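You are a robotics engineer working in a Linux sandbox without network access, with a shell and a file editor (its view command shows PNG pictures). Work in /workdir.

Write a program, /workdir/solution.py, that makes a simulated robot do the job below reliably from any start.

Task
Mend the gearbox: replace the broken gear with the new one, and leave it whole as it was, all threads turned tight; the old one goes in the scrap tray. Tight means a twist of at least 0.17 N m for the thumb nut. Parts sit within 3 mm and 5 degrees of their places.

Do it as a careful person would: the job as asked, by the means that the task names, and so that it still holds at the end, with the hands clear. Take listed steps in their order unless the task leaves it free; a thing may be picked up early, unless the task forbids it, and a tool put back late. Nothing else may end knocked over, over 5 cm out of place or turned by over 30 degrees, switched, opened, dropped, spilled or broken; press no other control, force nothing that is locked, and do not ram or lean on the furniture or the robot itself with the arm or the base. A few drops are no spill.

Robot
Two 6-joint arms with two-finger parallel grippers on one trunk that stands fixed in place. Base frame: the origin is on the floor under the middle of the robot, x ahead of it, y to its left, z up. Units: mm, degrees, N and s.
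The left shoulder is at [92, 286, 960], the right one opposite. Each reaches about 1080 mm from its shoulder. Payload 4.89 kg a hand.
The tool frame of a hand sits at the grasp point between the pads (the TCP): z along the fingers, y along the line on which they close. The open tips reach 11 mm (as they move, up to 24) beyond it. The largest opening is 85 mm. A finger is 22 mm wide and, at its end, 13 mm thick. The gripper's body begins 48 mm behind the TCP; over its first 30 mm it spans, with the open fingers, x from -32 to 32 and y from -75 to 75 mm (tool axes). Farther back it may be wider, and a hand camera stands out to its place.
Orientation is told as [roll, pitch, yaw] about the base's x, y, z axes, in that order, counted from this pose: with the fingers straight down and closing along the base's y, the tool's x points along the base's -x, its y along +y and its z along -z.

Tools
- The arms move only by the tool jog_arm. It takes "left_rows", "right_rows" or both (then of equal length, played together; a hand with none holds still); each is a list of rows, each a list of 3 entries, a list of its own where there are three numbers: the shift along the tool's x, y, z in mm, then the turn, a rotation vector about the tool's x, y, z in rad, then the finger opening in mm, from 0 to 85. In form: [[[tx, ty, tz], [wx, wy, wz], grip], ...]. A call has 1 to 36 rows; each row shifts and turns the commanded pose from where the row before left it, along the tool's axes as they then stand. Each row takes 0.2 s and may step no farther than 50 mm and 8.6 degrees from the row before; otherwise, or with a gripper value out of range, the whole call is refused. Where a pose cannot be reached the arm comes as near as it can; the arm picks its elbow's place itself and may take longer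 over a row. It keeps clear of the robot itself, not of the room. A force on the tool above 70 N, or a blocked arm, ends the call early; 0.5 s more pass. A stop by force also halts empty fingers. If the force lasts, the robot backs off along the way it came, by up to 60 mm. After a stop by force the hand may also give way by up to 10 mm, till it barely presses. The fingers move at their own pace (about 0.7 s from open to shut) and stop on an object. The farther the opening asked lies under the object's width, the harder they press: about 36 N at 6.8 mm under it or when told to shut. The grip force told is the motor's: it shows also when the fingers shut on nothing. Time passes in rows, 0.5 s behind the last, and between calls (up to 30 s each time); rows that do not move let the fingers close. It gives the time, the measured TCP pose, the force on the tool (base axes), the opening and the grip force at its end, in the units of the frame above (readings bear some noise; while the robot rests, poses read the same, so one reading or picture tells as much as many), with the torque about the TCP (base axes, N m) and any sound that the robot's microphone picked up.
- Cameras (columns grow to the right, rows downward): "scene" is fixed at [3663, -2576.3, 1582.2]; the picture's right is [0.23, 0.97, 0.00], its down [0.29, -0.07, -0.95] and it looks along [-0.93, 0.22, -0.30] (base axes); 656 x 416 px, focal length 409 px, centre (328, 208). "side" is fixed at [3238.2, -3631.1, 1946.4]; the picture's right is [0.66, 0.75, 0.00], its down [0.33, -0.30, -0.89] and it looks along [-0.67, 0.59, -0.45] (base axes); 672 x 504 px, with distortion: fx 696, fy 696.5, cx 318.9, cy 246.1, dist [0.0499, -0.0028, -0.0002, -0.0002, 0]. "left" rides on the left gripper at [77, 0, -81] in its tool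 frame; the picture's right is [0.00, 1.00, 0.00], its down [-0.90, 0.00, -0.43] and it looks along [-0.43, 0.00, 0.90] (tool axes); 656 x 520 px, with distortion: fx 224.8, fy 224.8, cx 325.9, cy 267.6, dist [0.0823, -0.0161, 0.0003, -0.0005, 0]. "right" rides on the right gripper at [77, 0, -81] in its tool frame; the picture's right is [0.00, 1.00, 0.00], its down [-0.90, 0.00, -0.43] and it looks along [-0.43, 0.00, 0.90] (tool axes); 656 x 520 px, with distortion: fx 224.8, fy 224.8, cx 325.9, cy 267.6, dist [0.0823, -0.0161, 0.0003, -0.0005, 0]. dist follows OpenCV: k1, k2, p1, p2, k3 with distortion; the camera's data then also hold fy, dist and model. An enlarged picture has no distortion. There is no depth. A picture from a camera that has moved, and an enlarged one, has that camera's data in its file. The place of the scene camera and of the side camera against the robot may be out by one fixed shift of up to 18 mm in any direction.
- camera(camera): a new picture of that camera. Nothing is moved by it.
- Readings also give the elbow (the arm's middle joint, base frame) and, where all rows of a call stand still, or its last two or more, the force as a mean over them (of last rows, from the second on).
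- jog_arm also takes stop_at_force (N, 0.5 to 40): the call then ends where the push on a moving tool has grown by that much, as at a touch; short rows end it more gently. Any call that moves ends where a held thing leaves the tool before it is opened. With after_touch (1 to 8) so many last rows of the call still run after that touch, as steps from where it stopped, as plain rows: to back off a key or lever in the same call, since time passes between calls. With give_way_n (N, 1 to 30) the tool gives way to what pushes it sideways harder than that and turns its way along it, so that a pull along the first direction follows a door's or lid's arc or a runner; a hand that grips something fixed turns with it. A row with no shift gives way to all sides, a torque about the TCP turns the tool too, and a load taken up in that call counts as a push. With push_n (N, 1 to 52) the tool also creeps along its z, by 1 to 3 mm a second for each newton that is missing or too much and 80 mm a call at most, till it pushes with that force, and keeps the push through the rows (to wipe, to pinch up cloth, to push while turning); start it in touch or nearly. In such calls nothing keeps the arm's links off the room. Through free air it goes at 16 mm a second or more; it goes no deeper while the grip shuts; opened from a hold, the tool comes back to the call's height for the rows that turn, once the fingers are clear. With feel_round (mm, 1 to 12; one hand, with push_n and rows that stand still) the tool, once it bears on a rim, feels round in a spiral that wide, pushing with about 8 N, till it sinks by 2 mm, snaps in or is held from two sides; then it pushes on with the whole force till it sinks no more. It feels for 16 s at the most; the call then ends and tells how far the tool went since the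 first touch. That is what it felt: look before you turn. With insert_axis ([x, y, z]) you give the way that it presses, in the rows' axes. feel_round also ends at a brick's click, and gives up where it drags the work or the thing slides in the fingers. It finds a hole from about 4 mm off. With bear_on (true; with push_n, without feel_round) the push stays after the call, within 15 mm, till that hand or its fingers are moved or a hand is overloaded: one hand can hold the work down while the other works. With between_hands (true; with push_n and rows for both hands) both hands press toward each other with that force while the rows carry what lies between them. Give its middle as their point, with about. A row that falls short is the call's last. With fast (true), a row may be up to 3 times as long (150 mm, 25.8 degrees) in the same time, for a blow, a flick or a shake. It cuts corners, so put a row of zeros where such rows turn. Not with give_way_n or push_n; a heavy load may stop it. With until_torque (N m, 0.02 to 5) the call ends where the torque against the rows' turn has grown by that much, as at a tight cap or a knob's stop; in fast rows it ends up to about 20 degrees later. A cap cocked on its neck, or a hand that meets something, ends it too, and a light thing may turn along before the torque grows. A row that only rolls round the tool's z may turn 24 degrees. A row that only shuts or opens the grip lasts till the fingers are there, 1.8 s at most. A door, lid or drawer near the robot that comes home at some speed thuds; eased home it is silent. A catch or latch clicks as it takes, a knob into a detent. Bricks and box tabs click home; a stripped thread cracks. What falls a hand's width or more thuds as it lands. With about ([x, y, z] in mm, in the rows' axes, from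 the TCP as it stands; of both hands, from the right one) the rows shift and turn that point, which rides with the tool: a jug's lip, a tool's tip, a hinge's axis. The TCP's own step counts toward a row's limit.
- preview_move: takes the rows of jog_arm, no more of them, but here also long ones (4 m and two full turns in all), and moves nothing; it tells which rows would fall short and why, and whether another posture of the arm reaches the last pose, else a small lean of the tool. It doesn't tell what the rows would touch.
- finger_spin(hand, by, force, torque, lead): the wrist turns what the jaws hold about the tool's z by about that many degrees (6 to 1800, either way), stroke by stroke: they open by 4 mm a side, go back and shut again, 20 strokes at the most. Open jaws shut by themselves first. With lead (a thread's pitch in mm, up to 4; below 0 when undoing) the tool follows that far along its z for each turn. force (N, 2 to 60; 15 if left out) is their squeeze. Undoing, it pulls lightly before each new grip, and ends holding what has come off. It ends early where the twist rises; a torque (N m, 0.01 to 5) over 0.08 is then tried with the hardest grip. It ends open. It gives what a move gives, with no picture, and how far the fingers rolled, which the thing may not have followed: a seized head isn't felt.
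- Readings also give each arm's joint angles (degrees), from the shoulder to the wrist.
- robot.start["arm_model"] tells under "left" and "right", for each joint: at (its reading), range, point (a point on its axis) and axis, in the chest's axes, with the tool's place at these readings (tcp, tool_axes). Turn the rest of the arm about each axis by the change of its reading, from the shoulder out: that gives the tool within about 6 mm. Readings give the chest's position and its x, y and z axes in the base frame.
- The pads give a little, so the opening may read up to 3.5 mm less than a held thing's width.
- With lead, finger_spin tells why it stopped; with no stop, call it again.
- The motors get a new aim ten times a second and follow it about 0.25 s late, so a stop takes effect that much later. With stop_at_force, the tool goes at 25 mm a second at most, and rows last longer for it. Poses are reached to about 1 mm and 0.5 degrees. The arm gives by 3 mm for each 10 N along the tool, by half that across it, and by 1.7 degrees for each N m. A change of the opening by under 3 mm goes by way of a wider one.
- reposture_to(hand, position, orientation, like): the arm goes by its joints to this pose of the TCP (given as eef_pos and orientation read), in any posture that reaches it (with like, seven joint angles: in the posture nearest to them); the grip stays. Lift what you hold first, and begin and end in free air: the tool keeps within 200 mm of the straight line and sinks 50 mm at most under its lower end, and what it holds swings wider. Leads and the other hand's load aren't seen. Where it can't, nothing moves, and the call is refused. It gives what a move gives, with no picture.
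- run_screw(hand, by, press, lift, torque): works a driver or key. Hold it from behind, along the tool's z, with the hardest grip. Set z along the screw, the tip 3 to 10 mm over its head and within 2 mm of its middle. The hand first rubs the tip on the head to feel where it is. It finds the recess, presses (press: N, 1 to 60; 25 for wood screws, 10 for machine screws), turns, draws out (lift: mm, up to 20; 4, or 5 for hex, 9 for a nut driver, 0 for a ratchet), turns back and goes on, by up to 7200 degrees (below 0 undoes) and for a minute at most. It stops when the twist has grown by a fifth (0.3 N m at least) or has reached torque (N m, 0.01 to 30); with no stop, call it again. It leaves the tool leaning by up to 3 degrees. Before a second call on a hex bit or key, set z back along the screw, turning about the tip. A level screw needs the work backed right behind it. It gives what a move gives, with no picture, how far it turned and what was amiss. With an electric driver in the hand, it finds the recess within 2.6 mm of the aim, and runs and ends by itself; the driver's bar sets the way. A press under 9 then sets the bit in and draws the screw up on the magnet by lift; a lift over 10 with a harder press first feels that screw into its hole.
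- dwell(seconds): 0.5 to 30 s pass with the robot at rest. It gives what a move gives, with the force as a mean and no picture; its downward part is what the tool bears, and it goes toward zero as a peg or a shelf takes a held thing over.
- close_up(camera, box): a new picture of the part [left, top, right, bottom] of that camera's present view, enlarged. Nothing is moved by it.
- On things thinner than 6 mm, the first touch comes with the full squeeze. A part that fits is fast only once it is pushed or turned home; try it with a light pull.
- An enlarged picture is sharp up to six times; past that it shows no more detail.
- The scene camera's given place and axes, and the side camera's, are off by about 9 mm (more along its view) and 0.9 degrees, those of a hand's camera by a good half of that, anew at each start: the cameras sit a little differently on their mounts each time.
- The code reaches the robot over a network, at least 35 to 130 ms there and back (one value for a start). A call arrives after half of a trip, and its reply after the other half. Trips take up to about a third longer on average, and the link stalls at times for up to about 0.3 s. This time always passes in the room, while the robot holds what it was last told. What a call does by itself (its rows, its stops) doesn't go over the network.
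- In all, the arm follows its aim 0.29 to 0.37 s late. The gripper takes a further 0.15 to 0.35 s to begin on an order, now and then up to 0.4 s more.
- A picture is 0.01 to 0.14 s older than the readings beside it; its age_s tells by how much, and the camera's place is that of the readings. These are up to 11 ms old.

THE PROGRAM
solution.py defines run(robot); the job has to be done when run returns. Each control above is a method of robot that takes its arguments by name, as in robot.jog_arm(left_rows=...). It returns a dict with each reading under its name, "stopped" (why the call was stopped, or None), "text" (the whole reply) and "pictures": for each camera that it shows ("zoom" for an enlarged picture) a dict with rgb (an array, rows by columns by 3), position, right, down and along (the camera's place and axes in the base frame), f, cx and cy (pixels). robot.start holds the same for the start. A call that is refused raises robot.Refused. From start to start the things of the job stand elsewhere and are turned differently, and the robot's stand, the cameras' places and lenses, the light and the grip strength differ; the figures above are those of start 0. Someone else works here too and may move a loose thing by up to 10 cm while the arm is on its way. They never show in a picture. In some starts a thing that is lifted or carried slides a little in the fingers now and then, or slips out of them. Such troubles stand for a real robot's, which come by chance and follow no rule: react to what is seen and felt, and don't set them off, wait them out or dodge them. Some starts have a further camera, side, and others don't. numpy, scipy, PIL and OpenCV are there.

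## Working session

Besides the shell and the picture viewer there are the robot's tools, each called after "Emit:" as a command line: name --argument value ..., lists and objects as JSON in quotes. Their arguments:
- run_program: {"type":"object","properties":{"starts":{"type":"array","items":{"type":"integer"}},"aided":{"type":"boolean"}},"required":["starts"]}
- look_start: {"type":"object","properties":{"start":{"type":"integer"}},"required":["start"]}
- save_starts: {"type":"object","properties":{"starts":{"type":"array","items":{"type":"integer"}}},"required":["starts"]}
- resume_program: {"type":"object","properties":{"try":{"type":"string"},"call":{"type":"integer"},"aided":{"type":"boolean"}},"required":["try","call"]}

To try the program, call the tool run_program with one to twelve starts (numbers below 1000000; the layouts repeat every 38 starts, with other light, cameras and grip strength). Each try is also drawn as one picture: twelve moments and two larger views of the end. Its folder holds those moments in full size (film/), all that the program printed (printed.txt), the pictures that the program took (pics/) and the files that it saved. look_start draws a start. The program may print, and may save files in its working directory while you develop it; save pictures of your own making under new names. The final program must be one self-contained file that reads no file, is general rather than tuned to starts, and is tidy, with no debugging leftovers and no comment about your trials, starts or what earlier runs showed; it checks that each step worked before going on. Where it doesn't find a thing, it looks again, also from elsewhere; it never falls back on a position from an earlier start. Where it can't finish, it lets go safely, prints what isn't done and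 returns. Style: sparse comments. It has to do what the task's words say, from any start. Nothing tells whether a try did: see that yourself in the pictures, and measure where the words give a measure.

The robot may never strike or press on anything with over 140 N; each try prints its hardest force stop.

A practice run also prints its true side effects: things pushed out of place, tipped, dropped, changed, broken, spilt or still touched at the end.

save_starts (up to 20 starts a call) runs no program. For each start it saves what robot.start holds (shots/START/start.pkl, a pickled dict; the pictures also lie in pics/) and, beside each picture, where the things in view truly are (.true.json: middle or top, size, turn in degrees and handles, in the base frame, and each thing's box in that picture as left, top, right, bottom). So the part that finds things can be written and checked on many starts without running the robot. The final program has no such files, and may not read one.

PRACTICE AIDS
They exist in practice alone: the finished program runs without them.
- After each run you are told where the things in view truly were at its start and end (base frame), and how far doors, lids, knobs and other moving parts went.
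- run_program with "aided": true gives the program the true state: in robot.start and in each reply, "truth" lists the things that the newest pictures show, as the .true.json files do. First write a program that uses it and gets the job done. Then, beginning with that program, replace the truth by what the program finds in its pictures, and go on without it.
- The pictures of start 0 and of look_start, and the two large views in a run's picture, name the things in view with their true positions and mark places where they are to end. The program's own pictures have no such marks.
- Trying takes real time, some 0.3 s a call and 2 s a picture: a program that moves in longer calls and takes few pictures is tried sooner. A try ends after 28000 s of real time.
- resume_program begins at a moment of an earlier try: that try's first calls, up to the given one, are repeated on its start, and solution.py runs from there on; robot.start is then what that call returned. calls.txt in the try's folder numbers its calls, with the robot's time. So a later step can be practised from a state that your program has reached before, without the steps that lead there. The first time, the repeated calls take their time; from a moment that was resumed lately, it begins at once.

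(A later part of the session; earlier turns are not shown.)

Emit:
resume_program --try "007_start7" --call 120 --aided true

```text
start 7: the program ran to its end; ended at 584 s after 74 calls; force stops 0; side effects: none; picture: runs/008_start7/film.png
truly, at the start (base frame, mm): small gear middle [790.0, 36.0, 842.0], turned -72.0 degrees; small gear middle [790.0, -37.0, 842.0], turned -72.0 degrees; new gear middle [752.0, -170.0, 747.0], turned -177.0 degrees; gear cover middle [790.0, 0.0, 860.0], turned -90.0 degrees; thumb nut middle [790.0, 68.0, 862.0], turned -90.0 degrees; thumb nut middle [790.0, -68.0, 862.0], turned -90.0 degrees; broken gear middle [790.0, 0.0, 842.0], turned -90.0 degrees; scrap top [747.0, 183.0, 744.0], turned -91.0 degrees; scrap tray middle [747.0, 183.0, 754.0], turned -91.0 degrees; orange ball middle [747.0, -378.0, 765.0], turned 169.0 degrees; ball dish middle [747.0, -378.0, 749.0], turned -94.0 degrees
truly, at the end (base frame, mm): small gear middle [790.0, 36.0, 843.0], turned -85.0 degrees; small gear middle [790.0, -37.0, 842.0], turned -79.0 degrees; new gear middle [790.0, 0.0, 846.0], turned -166.0 degrees; gear cover middle [681.0, 0.0, 749.0], turned -90.0 degrees; thumb nut middle [682.0, 99.0, 746.0], turned 91.0 degrees; thumb nut middle [680.0, -151.0, 746.0], turned -90.0 degrees; broken gear middle [749.0, 172.0, 751.0], turned -90.0 degrees; scrap top [747.0, 183.0, 744.0], turned -91.0 degrees; scrap tray middle [747.0, 183.0, 754.0], turned -91.0 degrees; leaflet middle [1024.0, -121.0, 873.0], turned -89.0 degrees; orange ball middle [747.0, -378.0, 765.0], turned 169.0 degrees; ball dish middle [747.0, -378.0, 749.0], turned -94.0 degrees
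 0.4 0.2] [-0.1, 0.0, 8.0] F [0.3, -0.4, 0.7] M [-0.02, -0.04, -0.03] w 15.6 
564.1 goal [790.   0. 888.] err [0.3 0.2 0.1] [-0.1, 0.0, 8.0] F [-0.7, 0.1, -0.5] M [0.0, -0.02, -0.01] w 15.6 
565.0 goal [790.   0. 884.] err [-0.3  0.9  0.4] [-0.1, 0.0, 8.0] F [0.2, -0.2, -0.3] M [0.03, -0.02, 0.0] w 15.6 
568.2 goal [790.   0. 862.] err [-0.5 -0.7  4.1] [0.3, 0.0, 8.0] F [-0.6, 0.8, 1.7] M [-0.01, -0.01, 0.0] w 15.6 stopped in row 12 (right hand): the force on the tool change
569.1 goal [789.5  -0.7 886.1] err [ 0.1  0.2 -0.2] [0.3, 0.1, 8.0] F [0.7, 0.8, 0.3] M [0.01, -0.02, 0.01] w 15.6 
--- 0 0 12
570.1 goal [790.   0. 892.] err [-0.1 -0.7 -0.2] [0.0, -0.3, 11.8] F [1.2, -0.3, -0.7] M [-0.03, -0.01, 0.03] w 15.6 
571.0 goal [790.   0. 888.] err [ 0.4  0.3 -0.2] [-0.1, 0.4, 12.3] F [-0.2, -0.3, 0.4] M [-0.03, 0.0, -0.02] w 15.6 
572.0 goal [790.   0. 884.] err [0.5 0.4 0. ] [0.3, 0.0, 11.8] F [0.3, 0.7, 0.5] M [0.03, 0.01, 0.03] w 15.6 
574.6 goal [790.   0. 862.] err [-0.1 -0.2  8.9] [0.0, -0.3, 11.8] F [-0.6, -0.3, 0.6] M [0.02, 0.01, 0.0] w 15.6 stopped in row 10 (right hand): the force on the tool change
575.6 goal [789.9  -0.2 890.9] err [-0.2  0.  -0.3] [0.0, -0.3, 11.8] F [-0.4, -1.0, 0.3] M [0.01, -0.04, 0.0] w 15.6 
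--- 0 0 0
576.7 goal [790.   0. 892.] err [ 0.2  0.6 -0.1] [0.1, 0.1, 0.2] F [1.2, -0.2, -0.1] M [0.0, -0.01, 0.02] w 15.6 
577.8 goal [790.   0. 888.] err [-0.2 -0.   0.6] [0.1, 0.0, 0.2] F [0.1, -0.4, -0.4] M [-0.02, 0.02, 0.01] w 15.6 
578.7 goal [790.   0. 884.] err [-0.1  0.1 -0.1] [-0.3, 0.3, -0.3] F [0.3, 0.0, 0.4] M [0.0, -0.02, 0.04] w 15.6 
581.2 goal [790.   0. 862.] err [ 0.1 -0.4  8.9] [0.0, -0.2, 0.1] F [-0.3, -0.4, 0.7] M [0.02, 0.01, 0.04] w 15.8 stopped in row 9 (right hand): the force on the tool changed
[([790.0, 36.0, 843.0], -85.0, 3, [834.0, 851.0]), ([790.0, -37.0, 842.0], -80.0, 0, [835.0, 850.0]), ([790.0, 0.0, 848.0], -166.0, 1, [840.0, 856.0]), ([681.0, 0.0, 749.0], -90.0, 0, [740.0, 758.0]), ([749.0, 172.0, 751.0], -90.0, 0, [744.0, 759.0])]
582.6 goal [790.1  -0.4 870.9] err [0. 0. 0.] [0.0, -0.2, 0.1] F [0.9, 1.1, 0.2] M [0.01, 0.0, 0.01] w 29.7 
583.7 goal [790.   0. 920.] err [-0.2 -0.6  1. ] [0.0, -0.2, 0.1] F [0.2, -0.4, 0.1] M [0.0, -0.01, 0.0] w 29.7 
[([790.0, 36.0, 843.0], -85.0, 3, [834.0, 851.0]), ([790.0, -37.0, 842.0], -79.0, 0, [835.0, 850.0]), ([790.0, 0.0, 846.0], -166.0, 4, [837.0, 856.0]), ([681.0, 0.0, 749.0], -90.0, 0, [740.0, 758.0]), ([749.0, 172.0, 751.0], -90.0, 0, [744.0, 759.0])]
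```

```bash
cd /workdir; cut -c1-220 runs/008_start7/printed.txt
```

```text
496.0 goal [690.   0. 950.] err [ 0.4 -0.4  0. ] [0.1, 0.0, 0.0] F [0.1, -1.4, -0.3] M [-0.01, 0.0, 0.0] w 85.3 
497.7 goal [ 752. -170.  950.] err [-0.4 -0.8  1.4] [0.1, 0.0, -9.9] F [1.2, -0.8, 0.0] M [0.0, 0.0, 0.02] w 35.2 
499.5 goal [ 752. -170.  790.] err [-0.1  0.1 -1.4] [-0.1, 0.1, -10.0] F [0.7, 0.2, 0.0] M [0.03, 0.0, 0.02] w 35.2 
500.4 goal [ 752. -170.  780.] err [-0.2 -0.1 -0.2] [-0.1, 0.1, -10.0] F [-0.3, 0.0, 0.1] M [0.0, 0.05, 0.01] w 35.2 
501.4 goal [ 752. -170.  771.] err [-0.1  0.2  0.2] [-0.1, 0.1, -10.0] F [0.2, -0.4, 0.0] M [0.0, -0.02, 0.01] w 35.2 
502.9 goal [ 751.9 -169.8  771.2] err [0.  0.  0.1] [-0.1, 0.1, -9.5] F [-0.5, 0.6, 0.1] M [0.02, 0.0, -0.02] w 15.6 
[([752.0, -170.0, 748.0], -177.0, 0, [740.0, 755.0])]
504.5 goal [ 752. -170.  900.] err [-1.  -0.4 -0.7] [0.0, -0.2, -10.0] F [-0.7, 0.3, 0.2] M [0.01, -0.01, 0.0] w 15.6 
506.2 goal [790.   0. 900.] err [ 0.4 -1.5  0.4] [0.0, -0.1, -0.1] F [0.0, -0.4, 0.0] M [0.0, 0.01, 0.02] w 15.6 
[([791.0, -1.0, 877.0], -168.0, 0, [869.0, 884.0])]
--- 0 0 0
507.3 goal [790.   0. 892.] err [ 0.8  0.  -0.4] [0.0, -0.1, -0.1] F [0.0, -0.1, 0.1] M [0.0, 0.04, 0.03] w 15.6 
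508.2 goal [790.   0. 888.] err [ 0.4  0.7 -0.1] [0.0, -0.2, -0.1] F [0.5, 0.4, 0.4] M [0.01, 0.0, 0.02] w 15.6 
509.1 goal [790.   0. 884.] err [-0.5 -0.2 -0.2] [0.3, 0.3, 0.3] F [-1.0, 0.2, -0.2] M [-0.02, -0.04, 0.04] w 15.6 
512.3 goal [790.   0. 862.] err [-0.1 -0.1  4.1] [0.0, -0.1, -0.1] F [0.4, 0.6, 0.6] M [-0.01, -0.01, 0.01] w 15.6 stopped in row 11 (right hand): the force on the tool change
[([790.0, 36.0, 842.0], -72.0, 0, [835.0, 850.0]), ([790.0, -37.0, 842.0], -72.0, 0, [835.0, 850.0]), ([790.0, 0.0, 843.0], -168.0, 0, [835.0, 850.0]), ([681.0, 0.0, 749.0], -90.0, 0, [740.0, 758.0]), ([749.0, 172.0, 751
513.3 goal [789.9  -0.1 886.1] err [ 0.5  0.6 -0.3] [0.0, -0.2, -0.1] F [0.1, 0.1, 0.0] M [-0.01, 0.01, -0.01] w 15.6 
--- 0.7 0 0
514.5 goal [790.7   0.  892. ] err [ 0.2 -0.9  0.3] [-0.3, 0.0, -0.1] F [-0.5, -0.8, -0.5] M [0.01, 0.01, 0.01] w 15.6 
515.4 goal [790.7   0.  888. ] err [-0.6  0.6 -0.9] [0.3, 0.3, -0.1] F [0.3, 0.3, 0.2] M [0.0, 0.0, -0.03] w 15.6 
516.3 goal [790.7   0.  884. ] err [0.6 0.  0.4] [0.0, -0.2, 0.4] F [0.2, -0.2, 0.3] M [0.01, 0.03, 0.0] w 15.6 
518.1 goal [790.7   0.  862. ] err [-0.2  0.1 17.3] [0.0, -0.2, 0.4] F [0.0, 0.6, 0.4] M [0.0, -0.03, -0.01] w 15.6 stopped in row 6 (right hand): the force on the tool changed
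519.0 goal [790.5   0.1 899.3] err [ 0.9 -0.7 -0.3] [0.0, -0.2, 0.3] F [-0.1, -1.1, 0.3] M [-0.02, 0.02, 0.01] w 15.6 
--- -0.7 0 0
520.0 goal [789.3   0.  892. ] err [-0.4 -0.1  0.6] [-0.4, 0.1, -0.1] F [0.1, 0.0, -0.3] M [0.03, -0.04, 0.01] w 15.6 
520.9 goal [789.3   0.  888. ] err [0.1 0.4 0.1] [0.3, 0.3, -0.1] F [-0.4, 0.1, 0.1] M [0.01, 0.04, 0.03] w 15.6 
521.8 goal [789.3   0.  884. ] err [ 0.3  0.3 -0.2] [0.0, -0.2, -0.1] F [0.4, 0.2, 1.0] M [-0.02, -0.01, 0.02] w 15.6 
524.8 goal [789.3   0.  862. ] err [ 0.2 -0.1  4.2] [0.0, -0.2, -0.1] F [0.0, -0.1, 1.5] M [0.02, -0.03, 0.05] w 15.6 stopped in row 11 (right hand): the force on the tool change
525.8 goal [789.5  -0.1 886.2] err [-0.5  0.5 -0.1] [0.0, -0.2, -0.1] F [-0.1, 0.4, -0.5] M [0.02, -0.02, -0.03] w 15.6 
--- 0 0.7 0
526.8 goal [790.    0.7 892. ] err [ 0.2  0.  -0.2] [-0.1, 0.3, 0.3] F [-0.7, 0.7, -0.3] M [-0.02, 0.0, -0.01] w 15.6 
527.9 goal [790.    0.7 888. ] err [ 0.  -0.1  0.5] [0.1, -0.3, -0.2] F [-0.8, -0.1, -0.2] M [0.0, -0.02, 0.0] w 15.6 
528.9 goal [790.    0.7 884. ] err [ 0.1  0.  -0.2] [0.1, -0.2, -0.1] F [0.3, 1.0, 0.0] M [0.0, 0.0, -0.05] w 15.6 
531.8 goal [790.    0.7 862. ] err [-0.1 -0.7  4.2] [-0.1, 0.3, 0.2] F [-0.3, -0.1, 0.3] M [-0.04, 0.03, 0.03] w 15.6 stopped in row 11 (right hand): the force on the tool change
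532.8 goal [789.9   0.  886.2] err [-0.1 -0.1 -0.1] [-0.1, 0.4, 0.2] F [0.6, 0.0, 0.6] M [0.03, 0.02, 0.02] w 15.6 
--- 0 -0.7 0
533.7 goal [790.   -0.7 892. ] err [-0.2  0.5  0.2] [-0.1, 0.3, 0.2] F [-0.4, 0.1, -0.5] M [-0.05, 0.0, 0.0] w 15.6 
534.6 goal [790.   -0.7 888. ] err [0.6 0.1 0.1] [0.1, -0.4, -0.3] F [0.3, 0.5, -0.1] M [0.0, -0.04, 0.0] w 15.6 
535.6 goal [790.   -0.7 884. ] err [-0.6 -0.2 -0.2] [-0.1, 0.2, 0.1] F [-0.2, -0.3, 0.2] M [0.03, 0.01, 0.01] w 15.6 
538.4 goal [790.   -0.7 862. ] err [0.  0.2 4.3] [0.0, 0.1, 0.1] F [-1.2, 0.7, 0.3] M [0.0, 0.02, -0.04] w 15.6 stopped in row 11 (right hand): the force on the tool change
539.3 goal [790.   -0.5 886.3] err [ 0.  -0.3 -0.2] [-0.1, 0.1, 0.1] F [0.0, 0.1, -0.4] M [-0.01, 0.01, -0.01] w 15.6 
--- 1.4 0 0
540.2 goal [791.4   0.  892. ] err [1.1 0.3 0.7] [0.0, 0.1, 0.1] F [-0.7, 0.4, -0.8] M [0.01, 0.02, 0.0] w 15.6 
541.2 goal [791.4   0.  888. ] err [-0.5 -0.1  0.4] [0.4, -0.1, -0.4] F [-0.2, 0.2, 0.0] M [0.05, 0.01, 0.01] w 15.6 
542.1 goal [791.4   0.  884. ] err [-0.4 -0.1 -0.4] [-0.3, -0.3, 0.1] F [0.1, 0.0, -0.1] M [0.02, -0.03, -0.01] w 15.6 
543.7 goal [791.4   0.  862. ] err [-0.8 -0.1 17.1] [-0.3, -0.3, 0.1] F [-1.1, 0.0, 0.5] M [0.0, 0.02, -0.01] w 15.6 stopped in row 5 (right hand): the force on the tool changed
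544.6 goal [790.6  -0.1 899.1] err [0.9 0.3 0. ] [-0.1, -0.1, 0.1] F [-0.6, 0.3, 0.1] M [-0.01, 0.02, 0.01] w 15.6 
--- 0 1.4 0
545.6 goal [790.    1.4 892. ] err [-0.8 -0.2  0.2] [0.0, 0.0, 0.1] F [0.1, 0.3, 0.1] M [-0.01, 0.02, -0.01] w 15.6 
546.5 goal [790.    1.4 888. ] err [0.9 0.  0.1] [0.0, 0.0, 0.1] F [-0.4, 0.2, 0.2] M [-0.01, -0.01, 0.0] w 15.6 
547.4 goal [790.    1.4 884. ] err [-0.5 -0.2  0.2] [0.0, 0.0, 0.1] F [0.5, 0.3, 0.5] M [-0.01, -0.02, -0.05] w 15.6 
549.1 goal [790.    1.4 862. ] err [ 0.3 -1.1 17.1] [0.0, 0.0, 0.1] F [-0.6, -1.4, 0.4] M [-0.04, -0.01, 0.03] w 15.6 stopped in row 5 (right hand): the force on the tool changed
550.0 goal [790.3   0.3 899.1] err [-0.4  1.5  0.5] [0.0, 0.0, 0.1] F [-0.5, 0.2, 0.6] M [0.02, -0.01, 0.0] w 15.6 
--- 2 0 0
551.0 goal [792.   0. 892.] err [ 0.  -0.4 -0.3] [0.0, 0.0, -0.4] F [0.8, -0.8, -1.0] M [-0.03, 0.01, 0.01] w 15.6 
551.9 goal [792.   0. 888.] err [ 0.3 -0.1  0.4] [0.0, 0.0, 0.1] F [-1.3, 0.4, -0.3] M [0.0, 0.04, 0.01] w 15.6 
552.9 goal [792.   0. 884.] err [ 0.5 -0.2 -0.8] [0.0, 0.0, 0.1] F [0.8, 0.1, 0.8] M [0.02, 0.01, 0.0] w 15.6 
554.4 goal [792.   0. 862.] err [-0.8  0.1 17.7] [0.0, 0.0, 0.1] F [-0.8, -0.4, 0.8] M [0.0, -0.01, -0.02] w 15.6 stopped in row 5 (right hand): the force on the tool changed
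555.4 goal [791.2   0.1 899.7] err [ 1.1  0.3 -0.1] [0.0, 0.0, 0.1] F [0.3, 0.4, -0.2] M [0.02, -0.01, -0.04] w 15.6 
--- 0 0 4
556.3 goal [790.   0. 892.] err [-0.3 -0.2  0.6] [0.0, 0.0, 3.7] F [-0.1, -0.7, 0.4] M [0.0, -0.01, -0.02] w 15.6 
557.2 goal [790.   0. 888.] err [0.4 0.6 0.1] [0.0, 0.0, 4.2] F [1.0, -0.3, 0.4] M [0.02, 0.02, 0.03] w 15.6 
558.2 goal [790.   0. 884.] err [-0.2 -0.1  0.1] [0.0, 0.0, 4.2] F [-0.2, -0.6, 0.4] M [0.0, -0.04, -0.02] w 15.6 
561.3 goal [790.   0. 862.] err [ 0.1 -0.3  4.3] [-0.1, 0.0, 3.8] F [0.8, 0.4, 1.1] M [0.03, -0.02, 0.0] w 15.6 stopped in row 12 (right hand): the force on the tool change
562.2 goal [790.1  -0.3 886.3] err [-0.8 -1.1 -0.8] [-0.1, 0.0, 3.8] F [0.3, -0.2, -0.5] M [-0.01, 0.0, -0.01] w 15.6 
--- 0 0 8
563.1 goal [790.   0. 892.] err [0.2 0.4 0.2] [-0.1, 0.0, 8.0] F [0.3, -0.4, 0.7] M [-0.02, -0.04, -0.03] w 15.6 
564.1 goal [790.   0. 888.] err [0.3 0.2 0.1] [-0.1, 0.0, 8.0] F [-0.7, 0.1, -0.5] M [0.0, -0.02, -0.01] w 15.6 
565.0 goal [790.   0. 884.] err [-0.3  0.9  0.4] [-0.1, 0.0, 8.0] F [0.2, -0.2, -0.3] M [0.03, -0.02, 0.0] w 15.6 
568.2 goal [790.   0. 862.] err [-0.5 -0.7  4.1] [0.3, 0.0, 8.0] F [-0.6, 0.8, 1.7] M [-0.01, -0.01, 0.0] w 15.6 stopped in row 12 (right hand): the force on the tool change
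569.1 goal [789.5  -0.7 886.1] err [ 0.1  0.2 -0.2] [0.3, 0.1, 8.0] F [0.7, 0.8, 0.3] M [0.01, -0.02, 0.01] w 15.6 
--- 0 0 12
570.1 goal [790.   0. 892.] err [-0.1 -0.7 -0.2] [0.0, -0.3, 11.8] F [1.2, -0.3, -0.7] M [-0.03, -0.01, 0.03] w 15.6 
571.0 goal [790.   0. 888.] err [ 0.4  0.3 -0.2] [-0.1, 0.4, 12.3] F [-0.2, -0.3, 0.4] M [-0.03, 0.0, -0.02] w 15.6 
572.0 goal [790.   0. 884.] err [0.5 0.4 0. ] [0.3, 0.0, 11.8] F [0.3, 0.7, 0.5] M [0.03, 0.01, 0.03] w 15.6 
574.6 goal [790.   0. 862.] err [-0.1 -0.2  8.9] [0.0, -0.3, 11.8] F [-0.6, -0.3, 0.6] M [0.02, 0.01, 0.0] w 15.6 stopped in row 10 (right hand): the force on the tool change
575.6 goal [789.9  -0.2 890.9] err [-0.2  0.  -0.3] [0.0, -0.3, 11.8] F [-0.4, -1.0, 0.3] M [0.01, -0.04, 0.0] w 15.6 
--- 0 0 0
576.7 goal [790.   0. 892.] err [ 0.2  0.6 -0.1] [0.1, 0.1, 0.2] F [1.2, -0.2, -0.1] M [0.0, -0.01, 0.02] w 15.6 
577.8 goal [790.   0. 888.] err [-0.2 -0.   0.6] [0.1, 0.0, 0.2] F [0.1, -0.4, -0.4] M [-0.02, 0.02, 0.01] w 15.6 
578.7 goal [790.   0. 884.] err [-0.1  0.1 -0.1] [-0.3, 0.3, -0.3] F [0.3, 0.0, 0.4] M [0.0, -0.02, 0.04] w 15.6 
581.2 goal [790.   0. 862.] err [ 0.1 -0.4  8.9] [0.0, -0.2, 0.1] F [-0.3, -0.4, 0.7] M [0.02, 0.01, 0.04] w 15.8 stopped in row 9 (right hand): the force on the tool changed
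[([790.0, 36.0, 843.0], -85.0, 3, [834.0, 851.0]), ([790.0, -37.0, 842.0], -80.0, 0, [835.0, 850.0]), ([790.0, 0.0, 848.0], -166.0, 1, [840.0, 856.0]), ([681.0, 0.0, 749.0], -90.0, 0, [740.0, 758.0]), ([749.0, 172.0, 751
582.6 goal [790.1  -0.4 870.9] err [0. 0. 0.] [0.0, -0.2, 0.1] F [0.9, 1.1, 0.2] M [0.01, 0.0, 0.01] w 29.7 
583.7 goal [790.   0. 920.] err [-0.2 -0.6  1. ] [0.0, -0.2, 0.1] F [0.2, -0.4, 0.1] M [0.0, -0.01, 0.0] w 29.7 
[([790.0, 36.0, 843.0], -85.0, 3, [834.0, 851.0]), ([790.0, -37.0, 842.0], -79.0, 0, [835.0, 850.0]), ([790.0, 0.0, 846.0], -166.0, 4, [837.0, 856.0]), ([681.0, 0.0, 749.0], -90.0, 0, [740.0, 758.0]), ([749.0, 172.0, 751
```

```bash
cd /workdir; cat > lib2.py <<'E'
import numpy as np, cv2, math, pickle
from scipy.spatial.transform import Rotation as Rot
np.set_printoptions(suppress=True,precision=2)
DOWN=np.diag([-1.,1.,-1.]); UP=np.array([0,0,1.])
def rz(a): return Rot.from_euler('z',a,degrees=True).as_matrix()
def unit(v): return v/np.linalg.norm(v)
class Pose:
    def __init__(s,p,yaw,lean=(0,0)):
        s.p=np.array(p,float); s.yaw=float(yaw); s.lean=np.array(lean,float)
    @property
    def R(s): return Rot.from_rotvec([-s.lean[1],s.lean[0],0],degrees=True).as_matrix()@rz(s.yaw)@DOWN
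    def mix(s,o,t): return Pose(s.p+(o.p-s.p)*t,s.yaw+(o.yaw-s.yaw)*t,s.lean+(o.lean-s.lean)*t)
class Hand:
    def __init__(s,robot,side):
        s.r=robot;s.side=side;s.g=85.
        s.base=np.array([60,420 if side=='left' else -420,960.]); s.d=-134 if side=='left' else 134
        o=robot.start; s.aim=Pose(o[side+'_eef_pos'],0); pic=o['pictures'][side]; s.pic=pic
        R=s.aim.R; s.mp=R.T@(pic['position']-s.aim.p); s.mR=R.T@np.c_[pic['right'],pic['down'],pic['along']]
    def ik(s,q):
        z=q.R[:,2]; w=q.p-242*z-s.base; r=np.hypot(*w[:2]); phi=math.atan2(w[1],w[0])-math.asin(s.d/r)
        n=np.array([-math.sin(phi),math.cos(phi),0]); e=w-100*unit(np.cross(z,n))-s.d*n
        return 817-np.linalg.norm(e),math.degrees(phi)
    def rows(s,q,g=None,n=None):
        a=s.aim; g=s.g if g is None else g
        n=n or max(1,math.ceil(np.linalg.norm(q.p-a.p)/45),math.ceil((abs(q.yaw-a.yaw)+np.linalg.norm(q.lean-a.lean))/8.4))
        rows=[];last=a
        for i in range(1,n+1):
            m=a.mix(q,i/n); rows.append([(last.R.T@(m.p-last.p)).tolist(),Rot.from_matrix(last.R.T@m.R).as_rotvec().tolist(),float(g)]); last=m
        s.aim=q;s.g=g
        return rows
    def go(s,q,g=None,**kw):
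        o=s.r.jog_arm(**{s.side+'_rows':s.rows(q,g)},**kw); s.o=o
        e=np.array(o[s.side+'_eef_pos'])-q.p
        if o['stopped'] or np.abs(e).max()>2: print('!!',s.side,q.p,q.yaw,q.lean,e,o['stopped'])
        return o
    def view(s,target,dist,yaw,lean):
        inward=unit((s.base-target)[:2])
        for l in np.arange(lean,60,2):
            q=Pose([0,0,0],yaw,inward*l); q.p=target-q.R@(s.mp+dist*s.mR@unit(np.array([0,-.12,1])))
            if s.ik(q)[0]>8: return q
    def zoom(s,P):
        q=s.aim; c=(np.array(P)-q.p-q.R@s.mp)@(q.R@s.mR); p=s.pic
        uv=c[:,:2]/c[:,2:]; uv=uv*(1+p['dist'][0]*(uv**2).sum(1,keepdims=True))*p['f']+[p['cx'],p['cy']]
        H,W=p['rgb'].shape[:2]
        lo=np.clip(uv.min(0)-10,0,[W,H]);hi=np.clip(uv.max(0)+10,0,[W,H])
        return s.r.close_up(camera=s.side,box=[int(v) for v in(*lo,*hi)])
def both(robot,L,R,ql,qr):
    a,b=L.aim,R.aim; n=max(len(L.rows(ql)),len(R.rows(qr))); L.aim,R.aim=a,b
    return robot.jog_arm(left_rows=L.rows(ql,n=n),right_rows=R.rows(qr,n=n))
E
cat lib2.py > solution.py; cat >> solution.py <<'E'
def run(robot):
    T={t['name']:t for t in robot.start['truth']}
    c=np.array(T['gear cover']['centre']); yaw=T['gear cover']['yaw']
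    L,R=Hand(robot,'left'),Hand(robot,'right'); D={'start':robot.start,'c':c,'yaw':yaw,'survey':[],'cal':[]}
    both(robot,L,R,Pose([600,230,1120],0,[-20,0]),Pose([600,-230,1120],0,[-20,0]))
    for h in(L,R): D['survey'].append((h.side,robot.camera(camera=h.side)))
    park={'left':Pose([450,330,1100],0),'right':Pose([450,-330,1100],0)}
    box=np.array([[x,y,z] for x,y,z in [(sx*a,sy*b,z) for sx in(-1,1) for sy in(-1,1) for a,b,z in((82,30,10),(105,48,-112))]])@rz(yaw).T+c
    for h,o in((L,R),(R,L)):
        head=math.degrees(math.atan2(*(c-h.base)[1::-1]))
        for k,(dy,lean) in enumerate(((0,30),(70,0),(0,0),(-70,0))):
            q=h.view(c,200,head+dy,lean)
            if k==0: r=both(robot,*( (L,R,q,park['right']) if h is L else (L,R,park['left'],q)))
            else: r=h.go(q)
            z=h.zoom(box); D['cal'].append((h.side,r,z))
            if k==2: D['survey'].append((h.side,robot.camera(camera=h.side)))
            print(h.side,q.p,q.lean,np.array(r[h.side+'_eef_pos'])-q.p,r['stopped'])
    pickle.dump(D,open('data.pkl','wb'))
E
```

```text
(no output)
```

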